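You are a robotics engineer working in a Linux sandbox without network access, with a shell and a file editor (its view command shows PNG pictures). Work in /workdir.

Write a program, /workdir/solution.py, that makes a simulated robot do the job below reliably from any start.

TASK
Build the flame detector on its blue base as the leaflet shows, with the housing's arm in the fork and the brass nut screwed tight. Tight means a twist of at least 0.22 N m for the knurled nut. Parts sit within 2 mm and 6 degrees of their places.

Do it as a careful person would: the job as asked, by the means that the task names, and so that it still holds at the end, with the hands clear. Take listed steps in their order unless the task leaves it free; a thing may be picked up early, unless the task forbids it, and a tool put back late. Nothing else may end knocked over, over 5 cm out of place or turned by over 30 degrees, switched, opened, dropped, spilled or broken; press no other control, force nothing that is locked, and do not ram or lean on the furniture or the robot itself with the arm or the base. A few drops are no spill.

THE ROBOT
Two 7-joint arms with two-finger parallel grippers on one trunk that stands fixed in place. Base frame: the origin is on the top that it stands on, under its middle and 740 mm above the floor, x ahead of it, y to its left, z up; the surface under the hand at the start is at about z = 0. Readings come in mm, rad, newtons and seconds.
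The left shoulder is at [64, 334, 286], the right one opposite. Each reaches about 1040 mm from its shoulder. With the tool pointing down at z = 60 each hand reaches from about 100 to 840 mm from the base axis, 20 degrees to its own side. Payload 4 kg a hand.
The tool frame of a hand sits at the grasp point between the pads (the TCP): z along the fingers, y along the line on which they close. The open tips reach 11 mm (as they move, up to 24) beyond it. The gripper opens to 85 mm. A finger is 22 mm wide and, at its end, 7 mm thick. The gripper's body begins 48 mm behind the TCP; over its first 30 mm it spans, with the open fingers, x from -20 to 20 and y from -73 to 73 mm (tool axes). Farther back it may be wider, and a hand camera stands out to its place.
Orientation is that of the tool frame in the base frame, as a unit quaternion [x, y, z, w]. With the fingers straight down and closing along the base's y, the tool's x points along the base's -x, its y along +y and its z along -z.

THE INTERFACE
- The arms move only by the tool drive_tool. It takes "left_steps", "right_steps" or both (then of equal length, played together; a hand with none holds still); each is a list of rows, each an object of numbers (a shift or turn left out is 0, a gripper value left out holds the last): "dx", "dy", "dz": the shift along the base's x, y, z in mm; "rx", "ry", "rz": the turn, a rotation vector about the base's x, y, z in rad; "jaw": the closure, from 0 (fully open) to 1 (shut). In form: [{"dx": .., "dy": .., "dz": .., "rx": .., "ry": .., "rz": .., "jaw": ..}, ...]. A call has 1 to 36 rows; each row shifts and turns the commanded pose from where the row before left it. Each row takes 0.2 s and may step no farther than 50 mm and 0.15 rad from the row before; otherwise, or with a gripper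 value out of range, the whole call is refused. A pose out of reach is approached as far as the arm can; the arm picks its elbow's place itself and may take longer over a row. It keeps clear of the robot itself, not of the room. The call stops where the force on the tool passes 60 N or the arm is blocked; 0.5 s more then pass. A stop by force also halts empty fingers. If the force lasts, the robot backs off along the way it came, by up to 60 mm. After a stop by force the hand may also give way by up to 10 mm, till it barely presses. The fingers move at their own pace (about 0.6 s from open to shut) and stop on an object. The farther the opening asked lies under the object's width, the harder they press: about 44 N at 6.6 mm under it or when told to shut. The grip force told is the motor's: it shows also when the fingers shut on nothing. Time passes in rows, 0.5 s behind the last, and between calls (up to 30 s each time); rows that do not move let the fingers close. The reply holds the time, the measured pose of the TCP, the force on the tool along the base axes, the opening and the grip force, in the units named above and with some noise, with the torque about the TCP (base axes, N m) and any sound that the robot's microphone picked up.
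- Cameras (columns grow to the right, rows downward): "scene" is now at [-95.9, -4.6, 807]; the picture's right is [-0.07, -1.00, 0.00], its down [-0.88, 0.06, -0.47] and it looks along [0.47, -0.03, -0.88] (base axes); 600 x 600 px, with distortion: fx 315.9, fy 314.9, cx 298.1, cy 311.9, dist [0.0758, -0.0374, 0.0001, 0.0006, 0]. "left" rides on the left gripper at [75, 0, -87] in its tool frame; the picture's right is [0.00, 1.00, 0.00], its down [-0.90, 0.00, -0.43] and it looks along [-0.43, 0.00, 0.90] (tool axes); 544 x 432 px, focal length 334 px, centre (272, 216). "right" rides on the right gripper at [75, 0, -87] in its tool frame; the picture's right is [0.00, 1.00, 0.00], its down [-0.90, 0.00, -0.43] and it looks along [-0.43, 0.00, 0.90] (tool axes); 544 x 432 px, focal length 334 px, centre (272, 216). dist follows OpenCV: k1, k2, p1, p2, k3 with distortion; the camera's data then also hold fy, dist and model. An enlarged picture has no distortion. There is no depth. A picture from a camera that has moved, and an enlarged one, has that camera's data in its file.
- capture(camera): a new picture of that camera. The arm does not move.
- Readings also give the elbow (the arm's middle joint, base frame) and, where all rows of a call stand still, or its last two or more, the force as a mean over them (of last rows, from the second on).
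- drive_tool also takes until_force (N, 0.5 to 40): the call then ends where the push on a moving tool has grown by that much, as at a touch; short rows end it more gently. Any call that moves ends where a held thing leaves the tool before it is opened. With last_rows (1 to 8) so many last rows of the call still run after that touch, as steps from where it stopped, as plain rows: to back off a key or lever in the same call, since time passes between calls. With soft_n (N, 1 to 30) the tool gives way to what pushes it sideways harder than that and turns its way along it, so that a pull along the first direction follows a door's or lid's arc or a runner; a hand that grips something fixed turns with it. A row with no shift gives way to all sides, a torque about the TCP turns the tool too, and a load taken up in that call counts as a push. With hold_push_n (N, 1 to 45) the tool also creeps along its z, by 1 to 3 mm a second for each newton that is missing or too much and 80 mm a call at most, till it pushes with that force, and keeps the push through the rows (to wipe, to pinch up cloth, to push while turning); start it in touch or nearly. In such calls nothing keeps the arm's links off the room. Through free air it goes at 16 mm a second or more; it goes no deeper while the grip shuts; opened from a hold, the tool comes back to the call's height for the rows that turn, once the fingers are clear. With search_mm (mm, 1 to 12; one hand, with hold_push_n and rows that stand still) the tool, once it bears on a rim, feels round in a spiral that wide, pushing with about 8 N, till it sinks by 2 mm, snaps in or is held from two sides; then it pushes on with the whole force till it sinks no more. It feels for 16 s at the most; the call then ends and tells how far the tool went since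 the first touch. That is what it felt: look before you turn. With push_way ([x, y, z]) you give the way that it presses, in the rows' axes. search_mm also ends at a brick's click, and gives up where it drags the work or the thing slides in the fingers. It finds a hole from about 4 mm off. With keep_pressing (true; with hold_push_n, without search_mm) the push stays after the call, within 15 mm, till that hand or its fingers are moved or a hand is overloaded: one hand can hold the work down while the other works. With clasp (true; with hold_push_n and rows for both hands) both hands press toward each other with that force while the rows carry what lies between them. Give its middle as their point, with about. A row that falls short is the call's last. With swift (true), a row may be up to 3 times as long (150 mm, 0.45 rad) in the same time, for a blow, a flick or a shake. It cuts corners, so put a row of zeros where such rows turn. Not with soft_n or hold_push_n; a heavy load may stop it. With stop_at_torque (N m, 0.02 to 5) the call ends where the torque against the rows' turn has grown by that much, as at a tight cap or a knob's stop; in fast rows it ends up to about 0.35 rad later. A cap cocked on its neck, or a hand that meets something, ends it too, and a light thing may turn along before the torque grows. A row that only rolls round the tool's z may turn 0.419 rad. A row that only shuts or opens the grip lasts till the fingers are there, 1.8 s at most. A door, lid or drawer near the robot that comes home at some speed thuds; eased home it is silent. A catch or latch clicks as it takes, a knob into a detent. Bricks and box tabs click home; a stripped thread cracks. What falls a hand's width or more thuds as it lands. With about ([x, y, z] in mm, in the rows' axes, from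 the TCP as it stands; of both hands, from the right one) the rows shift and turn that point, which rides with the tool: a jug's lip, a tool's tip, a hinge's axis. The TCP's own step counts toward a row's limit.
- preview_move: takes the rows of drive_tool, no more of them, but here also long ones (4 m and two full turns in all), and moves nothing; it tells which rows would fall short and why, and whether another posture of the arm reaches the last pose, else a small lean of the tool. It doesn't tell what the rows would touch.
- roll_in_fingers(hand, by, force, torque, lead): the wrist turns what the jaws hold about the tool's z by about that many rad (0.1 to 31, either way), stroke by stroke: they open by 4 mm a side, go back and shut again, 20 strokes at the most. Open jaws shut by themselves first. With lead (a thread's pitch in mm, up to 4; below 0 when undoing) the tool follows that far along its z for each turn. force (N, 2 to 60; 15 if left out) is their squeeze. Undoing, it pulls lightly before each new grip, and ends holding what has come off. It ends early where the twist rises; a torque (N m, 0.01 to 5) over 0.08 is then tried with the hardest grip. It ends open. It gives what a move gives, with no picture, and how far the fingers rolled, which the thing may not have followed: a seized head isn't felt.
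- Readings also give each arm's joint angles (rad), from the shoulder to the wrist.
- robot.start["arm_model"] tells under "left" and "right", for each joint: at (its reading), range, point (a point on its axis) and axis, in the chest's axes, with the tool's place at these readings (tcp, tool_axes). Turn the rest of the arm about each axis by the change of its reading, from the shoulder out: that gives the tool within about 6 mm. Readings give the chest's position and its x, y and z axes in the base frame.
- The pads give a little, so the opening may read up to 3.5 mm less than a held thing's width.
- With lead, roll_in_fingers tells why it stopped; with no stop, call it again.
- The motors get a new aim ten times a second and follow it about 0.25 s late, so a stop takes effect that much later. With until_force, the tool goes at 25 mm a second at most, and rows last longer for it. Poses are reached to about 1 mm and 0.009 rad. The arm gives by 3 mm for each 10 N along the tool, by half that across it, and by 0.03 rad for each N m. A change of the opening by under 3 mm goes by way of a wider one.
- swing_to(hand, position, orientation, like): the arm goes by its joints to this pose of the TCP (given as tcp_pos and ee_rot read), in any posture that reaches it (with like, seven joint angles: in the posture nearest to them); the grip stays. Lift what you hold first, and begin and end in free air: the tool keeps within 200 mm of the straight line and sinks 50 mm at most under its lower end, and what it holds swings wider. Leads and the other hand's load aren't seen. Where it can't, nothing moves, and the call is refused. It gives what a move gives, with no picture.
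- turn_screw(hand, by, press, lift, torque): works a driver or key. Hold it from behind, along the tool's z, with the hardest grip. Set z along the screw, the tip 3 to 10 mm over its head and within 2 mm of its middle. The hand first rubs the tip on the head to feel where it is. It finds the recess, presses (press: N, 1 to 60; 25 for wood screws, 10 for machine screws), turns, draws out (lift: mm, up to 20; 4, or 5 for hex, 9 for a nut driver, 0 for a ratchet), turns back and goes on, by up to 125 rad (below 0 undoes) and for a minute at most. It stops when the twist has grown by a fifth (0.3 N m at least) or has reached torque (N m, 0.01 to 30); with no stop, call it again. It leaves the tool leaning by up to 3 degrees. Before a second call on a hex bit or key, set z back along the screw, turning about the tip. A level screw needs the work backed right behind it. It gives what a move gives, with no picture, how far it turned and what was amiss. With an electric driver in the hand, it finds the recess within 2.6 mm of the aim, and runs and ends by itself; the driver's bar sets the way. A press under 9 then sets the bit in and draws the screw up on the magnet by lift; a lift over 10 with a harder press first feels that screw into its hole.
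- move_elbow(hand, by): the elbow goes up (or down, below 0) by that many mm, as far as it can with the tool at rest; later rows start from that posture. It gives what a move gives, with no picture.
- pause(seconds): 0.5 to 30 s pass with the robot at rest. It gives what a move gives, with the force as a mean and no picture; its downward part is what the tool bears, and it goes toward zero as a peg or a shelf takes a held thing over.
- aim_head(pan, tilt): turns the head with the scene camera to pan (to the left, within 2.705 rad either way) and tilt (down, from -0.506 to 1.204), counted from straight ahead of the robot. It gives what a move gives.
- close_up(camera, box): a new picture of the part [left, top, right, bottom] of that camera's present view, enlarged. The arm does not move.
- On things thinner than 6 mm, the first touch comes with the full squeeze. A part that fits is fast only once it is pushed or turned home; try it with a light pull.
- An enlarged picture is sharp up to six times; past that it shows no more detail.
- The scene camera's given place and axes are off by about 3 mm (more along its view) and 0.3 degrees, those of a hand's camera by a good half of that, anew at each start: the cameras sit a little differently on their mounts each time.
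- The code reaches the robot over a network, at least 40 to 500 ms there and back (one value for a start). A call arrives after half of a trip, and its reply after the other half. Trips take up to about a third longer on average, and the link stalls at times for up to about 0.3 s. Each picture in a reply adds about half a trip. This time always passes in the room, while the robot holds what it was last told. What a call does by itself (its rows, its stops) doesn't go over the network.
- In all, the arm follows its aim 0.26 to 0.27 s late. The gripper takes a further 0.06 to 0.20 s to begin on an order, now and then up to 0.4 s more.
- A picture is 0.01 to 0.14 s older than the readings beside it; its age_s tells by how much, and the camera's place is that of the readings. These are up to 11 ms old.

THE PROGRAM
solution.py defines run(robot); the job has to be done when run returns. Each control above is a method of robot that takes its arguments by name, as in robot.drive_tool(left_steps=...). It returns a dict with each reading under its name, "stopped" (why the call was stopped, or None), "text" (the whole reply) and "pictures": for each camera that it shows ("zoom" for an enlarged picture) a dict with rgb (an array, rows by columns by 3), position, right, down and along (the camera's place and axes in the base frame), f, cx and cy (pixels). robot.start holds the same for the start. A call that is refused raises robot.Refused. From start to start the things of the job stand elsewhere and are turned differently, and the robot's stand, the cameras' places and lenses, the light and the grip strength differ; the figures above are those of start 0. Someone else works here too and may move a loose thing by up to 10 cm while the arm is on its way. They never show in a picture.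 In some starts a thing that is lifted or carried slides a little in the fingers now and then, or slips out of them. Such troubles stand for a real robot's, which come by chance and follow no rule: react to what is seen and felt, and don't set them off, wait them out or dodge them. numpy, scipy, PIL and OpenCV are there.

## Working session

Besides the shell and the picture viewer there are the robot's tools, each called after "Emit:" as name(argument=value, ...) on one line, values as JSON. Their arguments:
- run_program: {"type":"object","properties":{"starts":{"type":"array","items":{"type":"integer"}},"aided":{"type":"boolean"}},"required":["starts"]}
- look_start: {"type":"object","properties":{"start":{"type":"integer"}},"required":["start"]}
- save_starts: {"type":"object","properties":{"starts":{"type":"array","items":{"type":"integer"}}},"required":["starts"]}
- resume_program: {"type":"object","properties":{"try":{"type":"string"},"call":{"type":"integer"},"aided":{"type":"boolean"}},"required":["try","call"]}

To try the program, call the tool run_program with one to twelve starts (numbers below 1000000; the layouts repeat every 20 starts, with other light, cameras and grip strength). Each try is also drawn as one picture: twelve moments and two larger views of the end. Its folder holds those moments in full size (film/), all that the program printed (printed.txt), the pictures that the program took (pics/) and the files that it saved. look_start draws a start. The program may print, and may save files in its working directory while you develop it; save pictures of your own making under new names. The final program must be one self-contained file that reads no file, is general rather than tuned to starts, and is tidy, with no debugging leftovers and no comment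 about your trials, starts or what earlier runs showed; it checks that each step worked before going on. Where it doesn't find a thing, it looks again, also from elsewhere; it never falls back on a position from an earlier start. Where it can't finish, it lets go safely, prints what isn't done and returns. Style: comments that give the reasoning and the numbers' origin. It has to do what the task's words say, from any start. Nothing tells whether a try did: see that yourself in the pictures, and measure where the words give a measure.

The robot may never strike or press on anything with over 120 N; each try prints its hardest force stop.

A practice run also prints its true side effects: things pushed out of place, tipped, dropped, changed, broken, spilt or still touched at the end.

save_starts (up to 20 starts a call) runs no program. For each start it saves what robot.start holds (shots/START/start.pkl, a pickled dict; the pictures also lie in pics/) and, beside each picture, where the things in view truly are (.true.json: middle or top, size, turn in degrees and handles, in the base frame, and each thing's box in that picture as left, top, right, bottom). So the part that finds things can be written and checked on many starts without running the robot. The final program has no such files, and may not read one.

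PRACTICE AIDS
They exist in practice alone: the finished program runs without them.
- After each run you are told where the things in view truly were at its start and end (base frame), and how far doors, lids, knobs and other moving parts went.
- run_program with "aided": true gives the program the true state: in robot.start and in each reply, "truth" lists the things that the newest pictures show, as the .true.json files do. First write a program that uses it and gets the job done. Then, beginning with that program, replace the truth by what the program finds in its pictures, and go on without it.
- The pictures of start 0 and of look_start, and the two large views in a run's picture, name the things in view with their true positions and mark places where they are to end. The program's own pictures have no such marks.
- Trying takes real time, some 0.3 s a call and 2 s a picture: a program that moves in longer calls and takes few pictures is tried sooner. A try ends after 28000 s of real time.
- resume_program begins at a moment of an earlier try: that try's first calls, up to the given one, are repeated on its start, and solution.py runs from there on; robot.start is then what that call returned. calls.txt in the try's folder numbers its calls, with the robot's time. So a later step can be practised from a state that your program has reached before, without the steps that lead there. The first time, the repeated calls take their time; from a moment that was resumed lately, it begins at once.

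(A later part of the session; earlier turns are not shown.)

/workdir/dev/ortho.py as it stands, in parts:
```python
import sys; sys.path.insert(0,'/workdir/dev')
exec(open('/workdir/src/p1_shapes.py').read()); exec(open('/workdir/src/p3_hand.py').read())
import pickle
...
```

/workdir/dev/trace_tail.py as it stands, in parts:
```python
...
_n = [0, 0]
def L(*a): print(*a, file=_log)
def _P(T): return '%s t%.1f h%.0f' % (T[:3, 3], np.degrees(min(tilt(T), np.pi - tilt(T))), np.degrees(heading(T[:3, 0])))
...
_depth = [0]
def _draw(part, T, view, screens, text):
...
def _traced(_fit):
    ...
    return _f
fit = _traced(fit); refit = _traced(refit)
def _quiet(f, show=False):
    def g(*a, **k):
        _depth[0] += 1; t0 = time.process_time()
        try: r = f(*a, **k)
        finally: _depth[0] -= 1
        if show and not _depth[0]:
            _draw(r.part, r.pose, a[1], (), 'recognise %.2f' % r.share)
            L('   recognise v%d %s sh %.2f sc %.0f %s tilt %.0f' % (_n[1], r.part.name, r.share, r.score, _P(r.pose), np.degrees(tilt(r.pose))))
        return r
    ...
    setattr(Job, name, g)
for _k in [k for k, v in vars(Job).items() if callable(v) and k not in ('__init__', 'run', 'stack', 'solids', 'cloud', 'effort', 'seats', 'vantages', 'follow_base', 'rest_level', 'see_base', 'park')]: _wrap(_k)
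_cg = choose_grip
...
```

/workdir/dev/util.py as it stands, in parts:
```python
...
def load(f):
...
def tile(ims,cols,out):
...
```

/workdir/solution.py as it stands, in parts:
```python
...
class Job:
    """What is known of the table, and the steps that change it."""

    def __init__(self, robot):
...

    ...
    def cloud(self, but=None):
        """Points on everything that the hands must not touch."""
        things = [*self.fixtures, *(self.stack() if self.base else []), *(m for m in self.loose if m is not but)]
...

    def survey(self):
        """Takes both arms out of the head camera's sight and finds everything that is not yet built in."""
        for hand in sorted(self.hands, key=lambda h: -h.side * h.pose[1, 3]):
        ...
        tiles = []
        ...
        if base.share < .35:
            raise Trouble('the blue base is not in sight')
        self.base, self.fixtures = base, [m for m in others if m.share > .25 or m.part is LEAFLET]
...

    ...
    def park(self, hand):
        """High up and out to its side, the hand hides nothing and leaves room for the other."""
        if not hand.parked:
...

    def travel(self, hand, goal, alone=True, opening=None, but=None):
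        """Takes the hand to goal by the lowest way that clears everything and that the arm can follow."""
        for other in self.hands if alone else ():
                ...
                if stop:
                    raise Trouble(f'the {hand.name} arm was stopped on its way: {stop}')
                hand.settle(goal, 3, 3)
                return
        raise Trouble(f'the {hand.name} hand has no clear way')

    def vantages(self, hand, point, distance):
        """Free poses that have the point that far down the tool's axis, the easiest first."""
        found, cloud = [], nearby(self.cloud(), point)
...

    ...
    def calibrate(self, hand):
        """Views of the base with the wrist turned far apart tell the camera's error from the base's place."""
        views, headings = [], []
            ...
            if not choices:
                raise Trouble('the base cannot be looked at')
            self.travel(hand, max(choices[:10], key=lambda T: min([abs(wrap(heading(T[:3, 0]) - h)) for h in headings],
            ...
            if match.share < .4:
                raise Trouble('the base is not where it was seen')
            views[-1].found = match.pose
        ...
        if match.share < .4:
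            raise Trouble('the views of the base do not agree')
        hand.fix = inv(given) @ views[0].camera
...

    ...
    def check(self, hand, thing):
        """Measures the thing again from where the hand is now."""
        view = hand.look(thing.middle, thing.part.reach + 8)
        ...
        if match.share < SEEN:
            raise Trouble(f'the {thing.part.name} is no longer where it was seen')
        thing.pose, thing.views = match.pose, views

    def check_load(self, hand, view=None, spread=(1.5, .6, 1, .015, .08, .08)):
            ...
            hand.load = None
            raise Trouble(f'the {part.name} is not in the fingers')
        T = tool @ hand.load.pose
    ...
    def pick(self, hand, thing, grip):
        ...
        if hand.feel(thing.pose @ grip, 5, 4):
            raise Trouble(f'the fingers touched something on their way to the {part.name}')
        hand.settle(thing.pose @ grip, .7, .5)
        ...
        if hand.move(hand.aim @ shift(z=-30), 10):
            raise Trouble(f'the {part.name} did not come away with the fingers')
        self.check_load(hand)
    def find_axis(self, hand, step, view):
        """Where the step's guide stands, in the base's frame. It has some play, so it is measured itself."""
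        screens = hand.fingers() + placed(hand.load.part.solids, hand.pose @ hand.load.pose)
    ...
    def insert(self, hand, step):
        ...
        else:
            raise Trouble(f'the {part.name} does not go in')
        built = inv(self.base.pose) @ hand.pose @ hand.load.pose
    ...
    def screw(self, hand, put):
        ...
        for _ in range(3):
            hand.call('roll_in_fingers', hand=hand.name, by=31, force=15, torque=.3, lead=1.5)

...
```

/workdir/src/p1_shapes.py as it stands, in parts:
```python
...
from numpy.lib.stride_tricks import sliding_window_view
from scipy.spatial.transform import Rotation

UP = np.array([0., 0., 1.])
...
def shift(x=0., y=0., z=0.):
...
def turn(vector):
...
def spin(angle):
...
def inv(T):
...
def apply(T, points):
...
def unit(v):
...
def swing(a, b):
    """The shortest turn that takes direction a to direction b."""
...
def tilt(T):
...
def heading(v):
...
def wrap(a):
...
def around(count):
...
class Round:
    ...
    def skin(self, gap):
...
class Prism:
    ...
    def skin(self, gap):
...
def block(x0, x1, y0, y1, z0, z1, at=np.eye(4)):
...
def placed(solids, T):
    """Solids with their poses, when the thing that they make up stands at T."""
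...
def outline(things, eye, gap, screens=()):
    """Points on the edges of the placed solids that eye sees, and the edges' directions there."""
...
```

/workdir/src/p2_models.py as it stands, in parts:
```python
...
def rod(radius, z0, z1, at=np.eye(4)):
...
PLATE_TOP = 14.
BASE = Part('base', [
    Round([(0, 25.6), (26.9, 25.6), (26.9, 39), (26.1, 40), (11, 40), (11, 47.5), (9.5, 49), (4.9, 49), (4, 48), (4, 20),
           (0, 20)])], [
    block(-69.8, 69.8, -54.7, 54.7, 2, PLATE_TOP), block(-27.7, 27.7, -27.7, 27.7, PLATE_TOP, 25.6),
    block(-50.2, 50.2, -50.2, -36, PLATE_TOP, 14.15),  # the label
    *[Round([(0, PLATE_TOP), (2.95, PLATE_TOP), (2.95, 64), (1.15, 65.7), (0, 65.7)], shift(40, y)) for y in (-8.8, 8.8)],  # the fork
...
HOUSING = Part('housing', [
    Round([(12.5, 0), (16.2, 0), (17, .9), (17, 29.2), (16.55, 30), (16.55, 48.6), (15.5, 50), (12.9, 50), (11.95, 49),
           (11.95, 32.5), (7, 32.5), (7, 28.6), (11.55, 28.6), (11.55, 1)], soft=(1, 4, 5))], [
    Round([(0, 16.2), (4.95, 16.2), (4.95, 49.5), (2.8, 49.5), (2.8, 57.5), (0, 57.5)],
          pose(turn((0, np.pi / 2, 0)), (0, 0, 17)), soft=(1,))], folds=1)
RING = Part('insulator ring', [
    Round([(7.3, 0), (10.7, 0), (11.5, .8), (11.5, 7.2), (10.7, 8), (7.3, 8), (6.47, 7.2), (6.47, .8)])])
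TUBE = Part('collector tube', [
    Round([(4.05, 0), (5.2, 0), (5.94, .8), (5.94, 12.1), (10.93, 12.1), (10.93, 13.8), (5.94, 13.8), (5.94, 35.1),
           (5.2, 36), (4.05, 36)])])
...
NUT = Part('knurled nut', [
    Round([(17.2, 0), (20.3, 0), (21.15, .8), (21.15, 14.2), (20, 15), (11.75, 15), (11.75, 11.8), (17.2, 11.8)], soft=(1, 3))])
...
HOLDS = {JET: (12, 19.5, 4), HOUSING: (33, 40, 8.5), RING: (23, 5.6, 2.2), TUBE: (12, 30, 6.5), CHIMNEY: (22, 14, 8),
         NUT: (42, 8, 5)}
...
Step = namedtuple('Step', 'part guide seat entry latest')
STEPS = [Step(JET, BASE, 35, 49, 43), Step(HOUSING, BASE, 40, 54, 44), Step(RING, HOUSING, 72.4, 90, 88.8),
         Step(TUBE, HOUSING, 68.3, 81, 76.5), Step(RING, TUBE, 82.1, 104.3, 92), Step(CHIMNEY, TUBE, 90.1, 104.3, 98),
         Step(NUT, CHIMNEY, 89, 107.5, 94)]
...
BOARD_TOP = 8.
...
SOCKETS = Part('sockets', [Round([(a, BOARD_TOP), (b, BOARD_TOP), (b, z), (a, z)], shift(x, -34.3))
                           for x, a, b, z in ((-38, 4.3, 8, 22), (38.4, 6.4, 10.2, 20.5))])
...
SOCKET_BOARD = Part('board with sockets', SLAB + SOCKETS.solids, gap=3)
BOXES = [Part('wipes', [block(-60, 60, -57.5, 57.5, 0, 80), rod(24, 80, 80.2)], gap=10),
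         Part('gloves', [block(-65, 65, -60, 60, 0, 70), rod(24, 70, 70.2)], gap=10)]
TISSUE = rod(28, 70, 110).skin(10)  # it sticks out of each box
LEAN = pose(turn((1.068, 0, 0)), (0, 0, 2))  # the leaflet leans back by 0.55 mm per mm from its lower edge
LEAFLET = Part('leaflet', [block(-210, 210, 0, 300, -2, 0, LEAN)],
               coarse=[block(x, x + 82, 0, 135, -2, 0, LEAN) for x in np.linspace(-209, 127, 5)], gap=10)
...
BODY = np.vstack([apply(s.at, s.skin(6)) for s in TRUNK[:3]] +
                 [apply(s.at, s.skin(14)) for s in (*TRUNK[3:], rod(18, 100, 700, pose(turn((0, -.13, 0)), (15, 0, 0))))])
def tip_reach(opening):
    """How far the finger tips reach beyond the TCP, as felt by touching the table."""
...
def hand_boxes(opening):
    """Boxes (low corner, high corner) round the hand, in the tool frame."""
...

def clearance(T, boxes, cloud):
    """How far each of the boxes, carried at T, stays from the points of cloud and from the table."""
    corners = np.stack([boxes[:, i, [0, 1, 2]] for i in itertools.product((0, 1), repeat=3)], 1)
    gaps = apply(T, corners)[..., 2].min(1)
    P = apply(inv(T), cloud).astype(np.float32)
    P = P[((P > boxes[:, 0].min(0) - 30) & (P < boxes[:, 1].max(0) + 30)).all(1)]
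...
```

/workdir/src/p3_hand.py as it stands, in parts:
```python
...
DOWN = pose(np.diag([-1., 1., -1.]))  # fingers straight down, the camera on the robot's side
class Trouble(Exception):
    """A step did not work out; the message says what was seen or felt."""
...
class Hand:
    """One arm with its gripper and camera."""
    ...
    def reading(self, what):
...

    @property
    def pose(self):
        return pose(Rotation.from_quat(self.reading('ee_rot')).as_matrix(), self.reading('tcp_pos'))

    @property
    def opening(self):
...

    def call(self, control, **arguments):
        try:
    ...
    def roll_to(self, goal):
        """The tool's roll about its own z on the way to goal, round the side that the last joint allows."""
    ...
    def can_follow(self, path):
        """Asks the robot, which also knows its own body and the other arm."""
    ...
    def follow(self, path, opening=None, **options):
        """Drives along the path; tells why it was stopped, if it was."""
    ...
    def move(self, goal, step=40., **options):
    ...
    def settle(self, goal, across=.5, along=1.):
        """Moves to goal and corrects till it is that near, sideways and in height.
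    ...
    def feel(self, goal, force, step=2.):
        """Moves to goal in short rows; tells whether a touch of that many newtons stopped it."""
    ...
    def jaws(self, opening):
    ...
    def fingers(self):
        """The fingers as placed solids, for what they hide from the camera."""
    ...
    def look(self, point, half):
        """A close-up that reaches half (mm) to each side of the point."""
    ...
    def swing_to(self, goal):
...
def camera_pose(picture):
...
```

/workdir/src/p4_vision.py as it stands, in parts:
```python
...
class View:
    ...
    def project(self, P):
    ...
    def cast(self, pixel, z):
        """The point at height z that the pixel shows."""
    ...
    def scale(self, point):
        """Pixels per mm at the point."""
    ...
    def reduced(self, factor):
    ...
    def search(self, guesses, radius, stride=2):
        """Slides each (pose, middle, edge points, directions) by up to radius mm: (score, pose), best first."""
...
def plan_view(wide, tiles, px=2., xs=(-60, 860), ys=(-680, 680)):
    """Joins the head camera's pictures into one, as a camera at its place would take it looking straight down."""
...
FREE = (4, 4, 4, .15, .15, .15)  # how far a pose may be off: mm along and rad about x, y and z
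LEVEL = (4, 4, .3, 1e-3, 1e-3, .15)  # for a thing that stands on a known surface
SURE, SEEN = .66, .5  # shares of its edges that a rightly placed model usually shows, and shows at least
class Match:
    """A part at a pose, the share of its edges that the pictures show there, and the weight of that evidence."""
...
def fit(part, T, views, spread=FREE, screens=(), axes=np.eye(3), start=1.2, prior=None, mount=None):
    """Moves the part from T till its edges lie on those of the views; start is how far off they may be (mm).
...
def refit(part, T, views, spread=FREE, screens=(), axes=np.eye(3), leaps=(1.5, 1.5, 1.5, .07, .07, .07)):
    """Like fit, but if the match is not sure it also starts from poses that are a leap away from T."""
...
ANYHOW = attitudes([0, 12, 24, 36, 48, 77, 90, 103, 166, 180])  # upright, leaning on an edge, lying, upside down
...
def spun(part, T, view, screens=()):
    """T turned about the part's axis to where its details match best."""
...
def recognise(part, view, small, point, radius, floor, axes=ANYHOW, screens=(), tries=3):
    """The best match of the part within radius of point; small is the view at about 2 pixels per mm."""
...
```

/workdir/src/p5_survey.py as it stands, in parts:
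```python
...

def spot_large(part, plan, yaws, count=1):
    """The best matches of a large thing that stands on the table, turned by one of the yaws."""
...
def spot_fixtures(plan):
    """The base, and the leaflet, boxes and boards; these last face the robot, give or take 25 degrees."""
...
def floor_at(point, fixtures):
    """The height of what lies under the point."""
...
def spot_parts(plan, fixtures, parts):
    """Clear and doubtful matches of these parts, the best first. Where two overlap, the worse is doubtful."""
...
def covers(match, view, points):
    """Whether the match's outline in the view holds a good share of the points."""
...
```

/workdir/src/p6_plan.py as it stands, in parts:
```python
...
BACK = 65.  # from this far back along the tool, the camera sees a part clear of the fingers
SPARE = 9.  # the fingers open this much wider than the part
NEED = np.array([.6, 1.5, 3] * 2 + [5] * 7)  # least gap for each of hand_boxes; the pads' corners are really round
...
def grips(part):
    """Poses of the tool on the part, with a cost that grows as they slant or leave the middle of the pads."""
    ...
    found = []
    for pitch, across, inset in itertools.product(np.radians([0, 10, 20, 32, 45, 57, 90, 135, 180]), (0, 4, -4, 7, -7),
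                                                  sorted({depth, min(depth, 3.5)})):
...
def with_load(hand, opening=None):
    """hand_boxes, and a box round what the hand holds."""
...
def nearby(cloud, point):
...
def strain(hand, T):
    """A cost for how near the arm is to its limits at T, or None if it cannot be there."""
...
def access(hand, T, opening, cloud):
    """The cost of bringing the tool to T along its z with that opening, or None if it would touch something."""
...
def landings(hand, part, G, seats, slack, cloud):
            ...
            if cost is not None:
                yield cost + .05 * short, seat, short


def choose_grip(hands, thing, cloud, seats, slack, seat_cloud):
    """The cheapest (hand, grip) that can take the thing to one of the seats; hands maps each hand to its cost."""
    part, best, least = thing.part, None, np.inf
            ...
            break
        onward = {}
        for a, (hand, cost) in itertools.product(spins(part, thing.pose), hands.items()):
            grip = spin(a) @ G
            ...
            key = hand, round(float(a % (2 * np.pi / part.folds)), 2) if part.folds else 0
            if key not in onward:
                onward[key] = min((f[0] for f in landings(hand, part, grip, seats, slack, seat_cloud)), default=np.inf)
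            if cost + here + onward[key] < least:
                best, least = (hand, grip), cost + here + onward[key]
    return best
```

```bash
cd /workdir && python3 - <<'E'
p='src/p2_models.py'; s=open(p).read()
s=s.replace("""TISSUE = rod(28, 70, 110).skin(10)  # it sticks out of each box
""","""TISSUE = rod(28, 70, 110).skin(10)  # it sticks out of each box
CABINET = block(-500, 200, 115, 365, 0, 170).skin(25)  # where the table ends, to the left of the wipes
""")
s=s.replace("Step(RING, TUBE, 82.1, 104.3, 92)","Step(RING, TUBE, 82.1, 104.3, 97)")
open(p,'w').write(s)

p='src/p3_hand.py'; s=open(p).read()
s=s.replace("""    def call(self, control""","""    @property
    def holding(self):
        return self.load is not None and self.reading('gripper_force') > 5  # they are never told to shut fully

    def call(self, control""")
open(p,'w').write(s)

p='src/p6_plan.py'; s=open(p).read()
s=s.replace("np.radians([0, 10, 20, 32, 45, 57, 90, 135, 180])","np.radians([0, 10, 20, 32, 45, 57, 90, 123, 135, 180])")
s=s.replace("yield cost + .05 * short, seat, short","yield cost + .1 * short, seat, short")
s=s.replace('''def choose_grip(hands, thing, cloud, seats, slack, seat_cloud):
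    """The cheapest (hand, grip) that can take the thing to one of the seats; hands maps each hand to its cost."""''',
'''def choose_grip(hands, thing, cloud, onward):
    """The cheapest (hand, grip) for the thing; hands maps each hand to its cost, onward(hand, grip) adds what follows."""''')
s=s.replace("""        onward = {}
""","""        later = {}
""")
s=s.replace("""            if key not in onward:
                onward[key] = min((f[0] for f in landings(hand, part, grip, seats, slack, seat_cloud)), default=np.inf)
            if cost + here + onward[key] < least:
                best, least = (hand, grip), cost + here + onward[key]
    return best
""","""            if key not in later:
                later[key] = onward(hand, grip)
            if cost + here + later[key] < least:
                best, least = (hand, grip), cost + here + later[key]
    return best


def free_spots(hand, cloud):
    \"\"\"Places on the mat with room all round and in easy reach, the best first.\"\"\"
    low = cKDTree(cloud[cloud[:, 2] < 130, :2])

    def cost(spot):
        return (max(0, 90 - low.query(spot)[0]) / 10 + effort(hand, spot) +
                np.linalg.norm(spot - hand.pose[:2, 3]) / 400)
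    return sorted(np.array(list(itertools.product(range(140, 441, 20), range(-320, 321, 20))), float), key=cost)


def effort(hand, point):
    \"\"\"A cost of using this hand there: the arms work best 290 to 560 mm from their feet.\"\"\"
    distance = np.linalg.norm(point[:2] - hand.points[0, :2])
    return max(0, 290 - distance) / 30 + max(0, distance - 560) / 70 + distance / 1e3


def rests(hand, spot, cloud):
    \"\"\"Tool poses, with their costs, that put the load on the mat: upright if it can be, else lying well for a new grip.\"\"\"
    part, opening = hand.load.part, HOLDS[hand.load.part][0] + SPARE
    axis = hand.load.pose[:3, 2]
    upright = np.arctan2(axis[0], -axis[2])
    for pitch in {*wrap(upright + around(4)), *np.radians([-57, -40, -20, 0, 20, 40, 57])}:
        T = DOWN @ pose(turn((0, pitch, 0)))
        lean = tilt(T @ hand.load.pose)
        rights_itself = lean < .6 * np.arctan2(part.skin[part.skin[:, 2] < 1, 0].max(), part.height / 2)
        lowest = apply(T @ hand.load.pose, part.skin)[:, 2].min()
        fall = max(0, lowest + (NEED + .2 - clearance(shift(z=-lowest) @ T, hand_boxes(opening), cloud[:0])).max() - lowest)
        T = shift(*-apply(T @ hand.load.pose, part.middle)[:2], fall - lowest) @ T
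        for a in around(12) if fall < 8 and abs(pitch) < 1.1 else ():
            goal = shift(*spot) @ spin(a) @ T
            cost = access(hand, goal, opening, cloud)
            if cost is not None and not rights_itself:
                top = unit((goal @ hand.load.pose)[:3, 2] * (1, 1, 0))
                z, x = unit(-top - UP), unit(UP - top)
                again = strain(hand, pose(np.c_[x, np.cross(z, x), z], np.r_[spot, 20] + 15 * top))
                cost += 20 + 30 * abs(lean - np.pi / 2) + (10 if again is None else again)
            if cost is not None:
                yield cost + fall + 5 * lean * rights_itself, goal
""")
s=s.replace("max(0, lowest + (NEED + .2 - clearance(shift(z=-lowest) @ T, hand_boxes(opening), cloud[:0])).max() - lowest)","max(0, (NEED + .2 - clearance(shift(z=-lowest) @ T, hand_boxes(opening), cloud[:0])).max())")
open(p,'w').write(s)
p='src/p1_shapes.py'; s=open(p).read()
s=s.replace("from scipy.spatial.transform","from scipy.spatial import cKDTree\nfrom scipy.spatial.transform")
open(p,'w').write(s)
E
cat > src/p7_job.py <<'E'


# ---------------------------------------------------------------- the job

class Job:
    """What is known of the table, and the steps that change it."""

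    def __init__(self, robot):
        self.robot, self.state = robot, dict(robot.start)
        self.hands = [Hand(robot, name, self.state) for name in ('left', 'right')]
        self.base, self.fixtures = None, []
        self.built = []  # the parts in place, with their poses in the base's frame
        self.loose, self.doubtful = [], []  # the other parts, and matches that may be they
        self.bias = None  # how far the head camera is off, once a hand camera has shown that
        self.strayed = False  # whether the next part may have been left on the base
        self.last_seen = np.array([300., 0., 0.])

    # -- what is where

    def stack(self):
        return [self.base, *(Match(m.part, self.base.pose @ m.pose) for m in self.built)] if self.base else []

    def top(self):
        return max(m.pose[2, 3] + m.part.height for m in self.stack())

    def solids(self, but=None):
        return [s for m in self.stack() if m.part is not but for s in placed(m.part.solids, m.pose)]

    def cloud(self, but=None):
        """Points on everything that the hands must not touch."""
        things = [*self.fixtures, *self.stack(), *(m for m in self.loose if m is not but)]
        points = [BODY, *(apply(m.pose, m.part.skin) for m in things)]
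        points += [apply(m.pose, TISSUE) for m in things if m.part in BOXES]
        points += [CABINET + m.pose[:3, 3] for m in things if m.part is BOXES[0]]
        points = np.vstack(points)
        return points[points[:, 2] > 1]

    def needed(self):
        return [step.part for step in STEPS[len(self.built):]]

    def survey(self):
        """Takes both arms out of the head camera's sight and finds everything that is not yet built in."""
        for hand in sorted(self.hands, key=lambda h: -h.side * h.pose[1, 3]):
            self.park(hand)
        plan = plan_view(*head_pictures(self.robot))
        if self.bias is not None:
            plan.camera = shift(*self.bias) @ plan.camera
        base, others = spot_fixtures(plan)
        if base.share < .3:
            raise Trouble('the blue base is not in sight')
        self.base, self.fixtures = base, [m for m in others if m.share > .25 or m.part is LEAFLET]
        clear, self.doubtful = spot_parts(plan, [*self.stack(), *self.fixtures], list(dict.fromkeys(self.needed())))
        self.loose = []
        for match in clear:
            spare = sum(m.part is match.part for m in self.loose) >= self.needed().count(match.part)
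            (self.doubtful if spare or self.on_socket(match) else self.loose).append(match)
        self.doubtful.sort(key=lambda m: -m.score)

    def on_socket(self, match):
        """Whether the match is really one of the board's sockets, which look like rings."""
        rims = [apply(m.pose @ s.at, (0, 0, 18)) for m in self.fixtures if m.part is SOCKET_BOARD for s in SOCKETS.solids]
        views = getattr(match, 'views', ())
        near = 5 if views else 9
        return match.part is RING and any(np.linalg.norm((rim - match.middle)[:2]) < near for rim in rims)

    def follow_base(self, T):
        """Takes a hand camera's pose of the base. The first of these also shows the head camera's error."""
        if self.bias is None:
            self.bias = (T - self.base.pose)[:2, 3]
            for match in (*self.fixtures, *self.loose, *self.doubtful):
                match.pose = shift(*self.bias) @ match.pose
        self.base.pose = T

    # -- getting about

    def park(self, hand):
        """High up and out to its side, the hand hides nothing and leaves room for the other."""
        if not hand.parked:
            if self.base:
                self.travel(hand, shift(300, 400 * hand.side, 300) @ spin(np.pi) @ DOWN, False)
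            else:
                hand.move(shift(-40, 0, 380 - hand.pose[2, 3]) @ hand.pose)
            hand.swing_to(shift(300, 480 * hand.side, 360) @ spin(np.pi) @ DOWN)
            hand.parked = True

    def travel(self, hand, goal, alone=True, opening=None):
        """Takes the hand to goal by the lowest way that clears everything and that the arm can follow."""
        for other in self.hands if alone else ():
            if other is not hand:
                self.park(other)
        hand.aim, hand.parked = hand.pose, False
        start, roll, cloud = hand.aim, hand.roll_to(goal), self.cloud()
        boxes = with_load(hand, max(hand.opening, opening or 0))
        need = np.minimum(14, np.minimum(clearance(start, boxes, cloud), clearance(goal, boxes, cloud)) - 1.5)
        hubs = [(x, y) for x in (260, 180) for y in ((start[1, 3] + goal[1, 3]) / 2, 0)] + [(380, start[1, 3])]
        for hub, height in itertools.product([None, *hubs], (66, 100, 135, 180, 270)):  # 66 passes over any loose part
            first, last = (shift(z=max(0, height - lowest(T, boxes).min())) @ T for T in (start, goal))
            between = hand.path(last, 30, first, roll)
            if hub:
                share = 1 - np.abs(np.linspace(-1, 1, len(between) + 1))[1:]
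                bend = np.r_[hub - (first[:2, 3] + last[:2, 3]) / 2, 0]
                between = [shift(*bend * s) @ T for s, T in zip(share, between)]
            path = [start]
            for T in [first, *between, goal]:
                path += hand.path(T, 35, path[-1]) if np.abs(T - path[-1]).max() > 1e-6 else []
            path = path[1:]
            if all((clearance(T, boxes, cloud) >= need).all() for T in path[::-1]) and hand.can_follow(path):
                if stop := hand.follow(path, opening):
                    raise Trouble(f'the {hand.name} arm was stopped on its way: {stop}')
                hand.settle(goal, 3, 3)
                return
        raise Trouble(f'the {hand.name} hand has no clear way')

    def vantages(self, hand, point, distance):
        """Free poses that have the point that far down the tool's axis, the easiest first."""
        found, cloud = [], nearby(self.cloud(), point)
        for pitch, back in itertools.product((0, .25, -.25), (distance, distance + 45)):
            for a in around(16):
                T = shift(*point) @ spin(a) @ DOWN @ pose(turn((0, pitch, 0))) @ shift(z=-back)
                cost = strain(hand, T)
                if cost is not None and clearance(T, hand_boxes(70), cloud).min() > 12:
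                    found.append((cost + .2 * abs(wrap(heading(T[:3, 0]) - heading(hand.pose[:3, 0]))), T))
            if len(found) > 4:
                break
        return [T for _, T in sorted(found, key=lambda f: f[0])]

    def costs(self, point):
        """What it costs to use each hand there; changing hands costs a little."""
        return {hand: effort(hand, point) + .5 * hand.parked + .5 * (hand.fix is None) for hand in self.hands}

    def visit(self, point, distance):
        """Brings a hand with a calibrated camera over the point and gives that hand, or None if neither gets there."""
        costs = self.costs(point)
        for hand in sorted(costs, key=costs.get):
            if choices := self.vantages(hand, point, distance):
                if hand.fix is None:
                    self.calibrate(hand)
                    choices = self.vantages(hand, point, distance) or choices
                self.travel(hand, choices[0], opening=70)
                return hand
        return None

    # -- measuring

    def calibrate(self, hand):
        """Views of the base with the wrist turned far apart tell the camera's error from the base's place."""
        views, places, headings = [], [], []
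        for _ in range(3):
            choices = self.vantages(hand, apply(self.base.pose, (0, 0, 40)), 125)
            if not choices:
                raise Trouble('the base cannot be looked at')
            self.travel(hand, max(choices[:10], key=lambda T: min([abs(wrap(heading(T[:3, 0]) - h)) for h in headings],
                                                                  default=0)), opening=70)
            headings.append(heading(hand.pose[:3, 0]))
            views.append(hand.look(apply(self.base.pose, (0, 0, 25)), 88))
            match = spot_base(views[-1], self.base.pose, self.solids(BASE) + hand.fingers())
            if match.share < .4:
                raise Trouble('the base is not where it was seen')
            places.append(match.pose[:3, 3])
        T = shift(*np.mean(places, 0)[:2]) @ spin(heading(match.pose[:3, 0]))
        given = views[0].camera
        # The cameras are off by about 2 mm and 0.2 degrees, and by more along their view.
        match = fit(BASE, T, views, LEVEL, self.solids(BASE), start=2.5, mount=(2, 2, 3.5, .004, .004, .004))
        if match.share < .4:
            raise Trouble('the views of the base do not agree')
        hand.fix = inv(given) @ views[0].camera
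        self.follow_base(match.pose)

    def sight(self, hand, part, point, radius, floors):
        """The best match of the part within radius of point, resting at one of those heights."""
        view = hand.look(point, radius + part.reach)
        screens, small = hand.fingers() + self.solids(), view.reduced(2 / view.scale(point))
        match = max((recognise(part, view, small, point, radius, floor, ANYHOW, screens, 8) for floor in floors),
                    key=lambda m: m.score)
        match = rest_level(match, [view], screens)
        match.views = [view]
        if match.share > SEEN:  # a ring's edges also fit a tube's flange, but the tube's then fit better
            for other in set(self.needed()) - {part}:
                rival = recognise(other, view, small, match.middle, 12, floors[0], ANYHOW, screens, 3)
                if rival.share > SEEN and rival.score > match.score and covers(rival, view, [match.middle]):
                    return self.note(rival)
        return match

    def note(self, match):
        """Enters a hand camera's match in place of whatever was thought to be there."""
        self.loose = [match] + [m for m in self.loose if np.linalg.norm((m.middle - match.middle)[:2]) > 12]
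        return match

    def guesses(self, part):
        """Where the part may be: the survey's matches, then what a hand camera sees in a sweep over the table."""
        yield from [m for m in self.loose + self.doubtful if m.part is part and not self.on_socket(m)][:4]
        grid = [np.array([x, y, 10.]) for x in (110, 240, 370, 490) for y in range(-420, 421, 140)]
        for point in [self.base.middle, *sorted(grid, key=lambda p: np.linalg.norm(p - self.last_seen))]:
            if hand := self.visit(point, 140):
                match = self.sight(hand, part, point, 85, [6])
                if match.part is part and match.share > .42 and not self.on_socket(match):
                    yield match

    def find(self, part):
        """The part, as a hand camera sees it from near by."""
        for guess in self.guesses(part):
            if hand := self.visit(guess.middle, 85):
                point = guess.middle
                self.loose, self.doubtful = ([m for m in some if m is not guess] for some in (self.loose, self.doubtful))
                match = self.sight(hand, part, point, 16, [floor_at(point, [self.base, *self.fixtures])])
                if match.part is part and match.share > SEEN and not self.on_socket(match):
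                    self.last_seen = match.middle
                    return self.note(match)
                if guess.share > .55 and match.part is part and not self.fresh:
                    raise Trouble(f'the {part.name} is no longer where it was seen')
        raise Trouble(f'the {part.name} is nowhere to be seen')

    def find_strayed(self, step):
        """The step's part, if it has been left on what is built so far."""
        point = apply(self.base.pose, (0, 0, step.entry))
        hand = self.visit(point, 85)
        floors = [step.seat, *np.arange(PLATE_TOP, self.top() + 6, 13)]
        match = hand and self.sight(hand, step.part, point, 35, floors)
        return self.note(match) if match and match.part is step.part and match.share > SEEN + .05 else None

    def check(self, hand, thing):
        """Measures the thing again from where the hand is now."""
        view = hand.look(thing.middle, thing.part.reach + 8)
        screens = hand.fingers() + self.solids()
        views = thing.views[-1:] + [view]
        match = rest_level(refit(thing.part, thing.pose, views, FREE, screens), views, screens)
        if match.share < SEEN:
            raise Trouble(f'the {thing.part.name} is no longer where it was seen')
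        thing.pose, thing.views = match.pose, views

    def check_load(self, hand, view=None):
        """Measures how the part sits in the fingers."""
        part, tool = hand.load.part, hand.pose
        if not hand.holding:
            raise Trouble(f'the {part.name} is not in the fingers')
        T = tool @ hand.load.pose
        match = spot_held(part, T, view or hand.look(apply(T, part.middle), part.reach + 14), tool, hand.fingers())
        if match.share < SEEN:
            raise Trouble(f'the {part.name} cannot be made out in the fingers')
        hand.load = Match(part, inv(tool) @ match.pose)

    def find_axis(self, hand, step, view):
        """Where the step's guide stands, in the base's frame. It has some play, so it is measured itself."""
        screens = hand.fingers() + placed(hand.load.part.solids, hand.pose @ hand.load.pose)
        guide = next(m for m in self.stack()[::-1] if m.part is step.guide)
        match = refit(guide.part, guide.pose, [view], LEVEL, screens + self.solids(guide.part), leaps=(2, 2, 0, 0, 0, 0))
        if match.share < .4:
            raise Trouble('the base is not where it was')
        if guide.part is BASE:
            self.follow_base(match.pose)
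        return apply(inv(self.base.pose), match.pose[:3, 3])[:2]

    # -- taking and putting

    def landings(self, hand, step, grip, cloud):
        """The ways to put the step's part in, at each spin that looks as in the leaflet."""
        seats = [self.base.pose @ shift(z=step.seat) @ spin(a) for a in around(step.part.folds or 12)]
        return list(landings(hand, step.part, grip, seats, step.latest - step.seat, cloud))

    def pick(self, hand, thing, grip):
        part, (width, height, _) = thing.part, HOLDS[thing.part]
        if hand.fix is None:
            self.calibrate(hand)
        self.travel(hand, thing.pose @ grip @ shift(z=-BACK), opening=width + SPARE + 6)
        self.check(hand, thing)
        near = shift(z=max(apply(inv(grip), part.skin)[:, 2].min() - tip_reach(width) - 6, -BACK))
        hand.move(thing.pose @ grip @ near, opening=width + SPARE)
        hand.settle(thing.pose @ grip @ near, 1, 2)
        if hand.feel(thing.pose @ grip, 5, 4):
            raise Trouble(f'the fingers touched something on their way to the {part.name}')
        hand.settle(thing.pose @ grip, .7, .5)
        self.check(hand, thing)
        held = inv(hand.pose) @ thing.pose
        hand.jaws(width - 9)  # 6.6 mm under the width give the full squeeze, and the pads yield about 2
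        self.loose = [m for m in self.loose if m is not thing]
        hand.load = Match(part, shift(y=-apply(held, (0, 0, height))[1]) @ held)
        way = 30 * (thing.pose[:3, 2] if tilt(thing.pose) < .2 else UP)
        if hand.move(shift(*way) @ hand.aim, 10):
            raise Trouble(f'the {part.name} did not come away with the fingers')
        self.check_load(hand)

    def let_go(self, hand):
        """Opens and backs off along the fingers, far enough to see the part clear of them."""
        width = min(85, hand.opening + SPARE + 1)
        hand.jaws(width)
        hand.load = None
        hand.move(hand.aim @ shift(z=-28), 8)
        hand.move(hand.aim @ shift(z=-20), opening=max(width, 70))

    def set_down(self, hand):
        """Puts the load on a free place of the mat."""
        cloud = self.cloud()
        for spot in free_spots(hand, cloud)[:40:4]:
            if options := list(rests(hand, spot, nearby(cloud, spot))):
                break
        else:
            raise Trouble(f'there is no room to put the {hand.load.part.name} down')
        _, goal = min(options, key=lambda o: o[0] + .3 * abs(hand.roll_to(o[1])))
        self.travel(hand, shift(z=40) @ goal)
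        hand.feel(shift(z=-1.5) @ goal, 4, 3)
        put = Match(hand.load.part, hand.pose @ hand.load.pose)
        self.let_go(hand)
        self.last_seen = self.note(put).middle

    def insert(self, hand, step):
        """Puts the load in its place, or so far into its guide that it slides home; False if it is held badly for that."""
        part, top, cloud = step.part, self.top(), nearby(self.cloud(), self.base.middle)

        def tool(z, axis=(0, 0)):
            return self.base.pose @ shift(*axis, z - step.seat) @ seat @ inv(hand.load.pose)

        for _ in range(5):
            held = hand.load.pose
            if not (options := self.landings(hand, step, inv(held), cloud)):
                return False
            _, seat, short = min(options, key=lambda o: o[0] + .3 * abs(hand.roll_to(o[1] @ inv(held))))
            seat = inv(self.base.pose) @ seat
            self.strayed = True
            self.travel(hand, tool(top + 14))
            view = hand.look(apply(self.base.pose, (0, 0, top + 5)), 60 if step.guide is BASE else 45)
            self.check_load(hand, view)
            if np.abs(apply(hand.load.pose, part.skin) - apply(held, part.skin)).max() > 3:  # it slid on the way
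                continue
            axis = self.find_axis(hand, step, view)
            if top > step.entry + 1:
                hand.settle(tool(top + 3, axis), .8)
            if top < step.entry + 1 or not hand.feel(tool(step.entry + 2.5, axis), 6, 3):
                hand.settle(tool(step.entry + 2.5, axis), .4)
                hand.feel(tool(step.seat + (short or -1.5), axis), 8, 1.5)
            if not hand.holding:
                raise Trouble(f'the {part.name} left the fingers')
            if (hand.pose @ hand.load.pose)[2, 3] < min(step.latest, step.seat + short + 2) + .5:
                self.let_go(hand)
                return shift(*axis, 0) @ seat
            hand.move(tool(top + 14, axis), 6)
        raise Trouble(f'the {part.name} does not go in')

    def inspect(self, hand, part, T):
        """The part as it is seen near T, a pose in the base's frame; None if it is not there."""
        T = self.base.pose @ T
        view = hand.look(apply(T, part.middle), part.reach + 12)
        match = refit(part, T, [view], (1, 1, 3, .1, .1, .1), self.solids() + hand.fingers(), leaps=(1.5, 1.5, 3, 0, 0, 0))
        return inv(self.base.pose) @ match.pose if match.share > .45 else None

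    def screw(self, hand, T):
        G = shift(*(self.base.pose @ T)[:3, 3]) @ spin(heading(hand.pose[:3, 0]) - np.pi) @ grips(NUT)[0][1]
        hand.move(G @ shift(z=-20), opening=54)
        hand.feel(G, 5, 4)
        hand.settle(G)
        for _ in range(3):
            hand.call('roll_in_fingers', hand=hand.name, by=31, force=15, torque=.3, lead=1.5)
        self.let_go(hand)
        self.inspect(hand, NUT, shift(z=81 - T[2, 3]) @ T)

    def build(self, step):
        """One try at the step: it ends with the part in place, or put down so that it can be gripped better."""
        part = step.part
        thing = self.find_strayed(step) if self.strayed else None
        self.strayed = False
        if thing and sits(step, inv(self.base.pose) @ thing.pose):
            self.loose.remove(thing)
            hand, T = next(h for h in self.hands if not h.parked), inv(self.base.pose) @ thing.pose
        else:
            thing = thing or self.find(part)
            hands, cloud = self.costs(thing.middle), self.cloud(thing)
            at_base = nearby(cloud, self.base.middle)
            choice = (choose_grip(hands, thing, cloud,
                                  lambda h, G: min((f[0] for f in self.landings(h, step, G, at_base)), default=np.inf))
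                      or choose_grip(hands, thing, cloud, lambda h, G: 0))
            if not choice:
                raise Trouble(f'the {part.name} cannot be gripped where it is')
            hand, grip = choice
            self.pick(hand, thing, grip)
            T = self.insert(hand, step)
            if T is False:
                self.strayed = False
                return self.set_down(hand)
            T = self.inspect(hand, part, T)
            if T is None or not sits(step, T):
                raise Trouble(f'the {part.name} does not sit in its place')
        if part is NUT:
            self.screw(hand, T)
        self.built.append(Match(part, shift(*T[:2, 3], step.seat) @ spin(heading(T[:3, 0]))))
        self.strayed = False

    def recover(self):
        """Frees the hands and looks at the table anew."""
        for hand in self.hands:
            if not hand.parked and self.base:
                hand.aim = hand.pose
                if hand.holding:
                    hand.move(shift(z=25) @ hand.aim, 6)
                    self.set_down(hand)
                else:
                    hand.load = None
                    hand.move(hand.aim @ shift(z=-40), 8)
        self.survey()

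    def run(self):
        troubled = False
        for _ in range(len(STEPS) + 14):
            try:
                self.fresh = troubled
                if troubled or not self.base:
                    self.recover()
                troubled = False
                self.build(STEPS[len(self.built)])
            except Trouble as trouble:
                print(trouble)
                troubled = True
            if len(self.built) == len(STEPS):
                break
        for hand in self.hands:
            self.park(hand)


def sits(step, T):
    """Whether T, in the base's frame, is the step's seat. The nut may already have run down its thread."""
    low = 79 if step.part is NUT else step.seat - 2
    return (np.hypot(*T[:2, 3]) < 2.5 and low < T[2, 3] < step.seat + 2 and tilt(T) < .09 and
            (step.part is not HOUSING or abs(heading(T[:3, 0])) < .11))


def run(robot):
    Job(robot).run()
E
python3 - <<'E'
p='/workdir/src/p2_models.py'; s=open(p).read()
s=s.replace('''def clearance(T, boxes, cloud):
    """How far each of the boxes, carried at T, stays from the points of cloud and from the table."""
    corners = np.stack([boxes[:, i, [0, 1, 2]] for i in itertools.product((0, 1), repeat=3)], 1)
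    gaps = apply(T, corners)[..., 2].min(1)
''','''def lowest(T, boxes):
    """The height of each box's lowest corner, when they are carried at T."""
    return T[2, 3] + (boxes * T[2, :3]).min(1).sum(1)


def clearance(T, boxes, cloud):
    """How far each of the boxes, carried at T, stays from the points of cloud and from the table."""
    gaps = lowest(T, boxes)
''')
open(p,'w').write(s)
p='/workdir/src/p6_plan.py'; s=open(p).read()
s=s.replace("""        lowest = apply(T @ hand.load.pose, part.skin)[:, 2].min()
        fall = max(0, (NEED + .2 - clearance(shift(z=-lowest) @ T, hand_boxes(opening), cloud[:0])).max())
        T = shift(*-apply(T @ hand.load.pose, part.middle)[:2], fall - lowest) @ T
""","""        foot = apply(T @ hand.load.pose, part.skin)[:, 2].min()
        fall = max(0, (NEED + .2 + foot - lowest(T, hand_boxes(opening))).max())
        T = shift(*-apply(T @ hand.load.pose, part.middle)[:2], fall - foot) @ T
""")
open(p,'w').write(s)
p='/workdir/src/p4_vision.py'; s=open(p).read()
s+='''

def rest_level(match, views, screens):
    """If the part stands upright on the mat, a board or the plate, that fixes its height."""
    T = match.pose
    if match.part is RING and T[2, 2] < 0:
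        T = match.pose = T @ shift(z=RING.height) @ pose(np.diag([1., -1., -1.]))
    floor = min((0, BOARD_TOP, PLATE_TOP), key=lambda z: abs(z - T[2, 3]) + 2 * (z == PLATE_TOP))
    if tilt(T) > .07 or abs(T[2, 3] - floor) > 4:
        return match
    middle = views[-1].cast(views[-1].project(match.middle), floor + match.part.middle[2])
    upright = pose(swing(T[:3, 2], UP) @ T[:3, :3], middle - match.part.middle)
    level = fit(match.part, upright, views, LEVEL, screens, start=.5)
    return level if level.share > match.share - .07 else match


def spot_base(view, T, screens):
    """The base within 20 mm of T. Its height is left free, for a camera that is not yet calibrated."""
    P, D = outline(placed(BASE.solids, T), view.eye, 3, screens)
    P, D = apply(inv(T), P), D @ T[:3, :3]
    small = view.reduced(1 / view.scale(T[:3, 3]))
    T = small.search([(T @ spin(a), P.mean(0), P, D) for a in np.linspace(-.1, .1, 9)], 20, 1)[0][1]
    return fit(BASE, T, [view], (4, 4, 4, .005, .005, .15), screens, start=2.5)


def spot_held(part, T, view, tool, fingers):
    """The part near T in the fingers. They centre it along the tool's y, but it may slide or pivot between them."""
    axes, spread = tool[:3, :3], (1.5, .6, 1, .015, .08, .08)
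    best = refit(part, T, [view], spread, fingers, axes, (1.5, .8, 2, 0, .07, .07 * bool(part.folds)))
    if best.share < SURE - .06:
        pivot, guesses = pose(axes, apply(T, part.middle)), []
        for pitch, slid in itertools.product(np.radians(np.arange(-63, 64, 7)), (-6, 0, 6, 12)):
            S = pivot @ pose(turn((0, pitch, 0)), (0, 0, slid)) @ inv(pivot) @ T
            P, D = outline(placed(part.coarse, S), view.eye, 1.5, fingers)
            guesses.append((S, part.middle, apply(inv(S), P), D @ S[:3, :3]))
        for _, S in view.reduced(2 / view.scale(pivot[:3, 3])).search(guesses, 13)[:5]:
            S = spun(part, fit(part.plain, S, [view], (4, 1, 4, .04, .15, .1), fingers, axes, .8).pose, view, fingers)
            other = fit(part, S, [view], (3, 1, 3, .04, .1, .1), fingers, axes, .6)
            best = other if other.score > 1.1 * best.score + 2 else best
    return best
'''
open(p,'w').write(s)
p='/workdir/src/p5_survey.py'; s=open(p).read()
s=s.replace('''def spot_large(''','''def head_pictures(robot):
    """The head camera's view of the table, and twelve parts of it enlarged about six times."""
    robot.aim_head(pan=0, tilt=1.15)
    wide = robot.capture(camera='scene')['pictures']['scene']
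    lens = np.array([[wide['f'], 0, wide['cx']], [0, wide.get('fy', wide['f']), wide['cy']], [0, 0, 1]])
    tiles = []
    for x, y in itertools.product((90, 290, 490), (-375, -125, 125, 375)):
        corners = apply(inv(camera_pose(wide)), [(x + a, y + b, 0) for a in (-105, 105) for b in (-130, 130)])
        pixels = cv2.projectPoints(corners, np.zeros(3), np.zeros(3), lens,
                                   np.array(wide.get('dist', np.zeros(5)), float))[0][:, 0]
        box = np.clip(np.r_[pixels.min(0), pixels.max(0)], 0, np.tile(wide['rgb'].shape[1::-1], 2))
        tiles.append(robot.close_up(camera='scene', box=box.tolist())['pictures']['zoom'])
    return wide, tiles


def spot_large(''',1)
open(p,'w').write(s)
p='/workdir/dev/trace_tail.py'; s=open(p).read()
s=s.replace("'effort', 'seats', 'vantages', 'follow_base', 'rest_level', 'see_base', 'park')","'top', 'needed', 'on_socket', 'costs', 'note', 'guesses', 'landings', 'let_go', 'vantages', 'follow_base', 'park', 'visit')")
s=s.replace("fit = _traced(fit); refit = _traced(refit)","fit = _traced(fit); refit = _traced(refit)\n_sh = spot_held\ndef spot_held(part, T, view, tool, fingers):\n    _depth[0] += 1\n    try: m = _sh(part, T, view, tool, fingers)\n    finally: _depth[0] -= 1\n    _draw(part, m.pose, view, fingers, 'held %.2f' % m.share); L('   v%d held sh %.2f %s moved %s' % (_n[1], m.share, _P(m.pose), m.pose[:3, 3] - T[:3, 3]))\n    return m")
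s=s.replace("""        if show and not _depth[0]:""","""        if show and not _depth[0] and (a[4] != 12 or r.share > .5):""")
open(p,'w').write(s)
E
cd /workdir && ./mk.sh dev/trace_tail.py && python3 -c "
exec(open('solution.py').read().replace(\"open('log.txt'\",\"open('/tmp/log.txt'\"))"
```

```text
(no output)
```

Emit:
run_program(starts=[12])

```text
start 12: the program ran to its end; ended at 719 s after 555 calls; force stops 0; side effects: none; picture: runs/015_start12/film.png
truly, at the start (base frame, mm): detector base middle [366.0, 46.0, 33.0], turned 2.0 degrees; flame jet middle [325.0, -279.0, 18.0], turned 67.0 degrees; collector housing middle [278.0, 204.0, 33.0], turned -90.0 degrees; insulator ring middle [306.0, -112.0, 4.0], turned 16.0 degrees; collector tube middle [246.0, -203.0, 26.0], turned 37.0 degrees; insulator ring middle [270.0, -280.0, 9.0], turned -16.0 degrees; castle chimney middle [385.0, 177.0, 23.0], turned -151.0 degrees; knurled nut middle [404.0, 349.0, 8.0], turned 132.0 degrees; flame detector leaflet middle [569.0, 1.0, 133.0], turned -92.0 degrees; green wipes box middle [580.0, 385.0, 40.0], turned -82.0 degrees; detector small parts board middle [310.0, -200.0, 11.0], turned -90.0 degrees; detector metal parts board middle [310.0, 200.0, 4.0], turned -90.0 degrees; purple glove carton middle [580.0, -385.0, 35.0], turned -96.0 degrees; centrifuge stop key middle [452.0, 804.0, 166.0], slid to -0.0 (shut 0.0, open 2.0)
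truly, at the end (base frame, mm): detector base middle [366.0, 46.0, 33.0], turned 2.0 degrees; collector housing middle [386.0, 46.0, 65.0], turned 2.0 degrees; insulator ring middle [366.0, 45.0, 76.0], turned 31.0 degrees; collector tube middle [202.0, 23.0, 9.0], turned 154.0 degrees; insulator ring middle [270.0, -280.0, 9.0], turned -16.0 degrees; castle chimney middle [385.0, 177.0, 23.0], turned -151.0 degrees; knurled nut middle [404.0, 349.0, 8.0], turned 132.0 degrees; centrifuge stop key middle [452.0, 804.0, 166.0], slid to -0.0 (shut 0.0, open 2.0); green wipes box middle [580.0, 385.0, 40.0], turned -82.0 degrees; purple glove carton middle [580.0, -385.0, 35.0], turned -96.0 degrees
truly, parts that move: centrifuge stop key slides from 0 (shut) to 2 (open) mm: -0 at the start, -0 to -0 on the way, -0 at the end; optics bench fourth top drawer slides from 0 (shut) to 270 (open) mm: 0 at the start, 0 to 0 on the way, 0 at the end
the collector tube is no longer where it was seen
```

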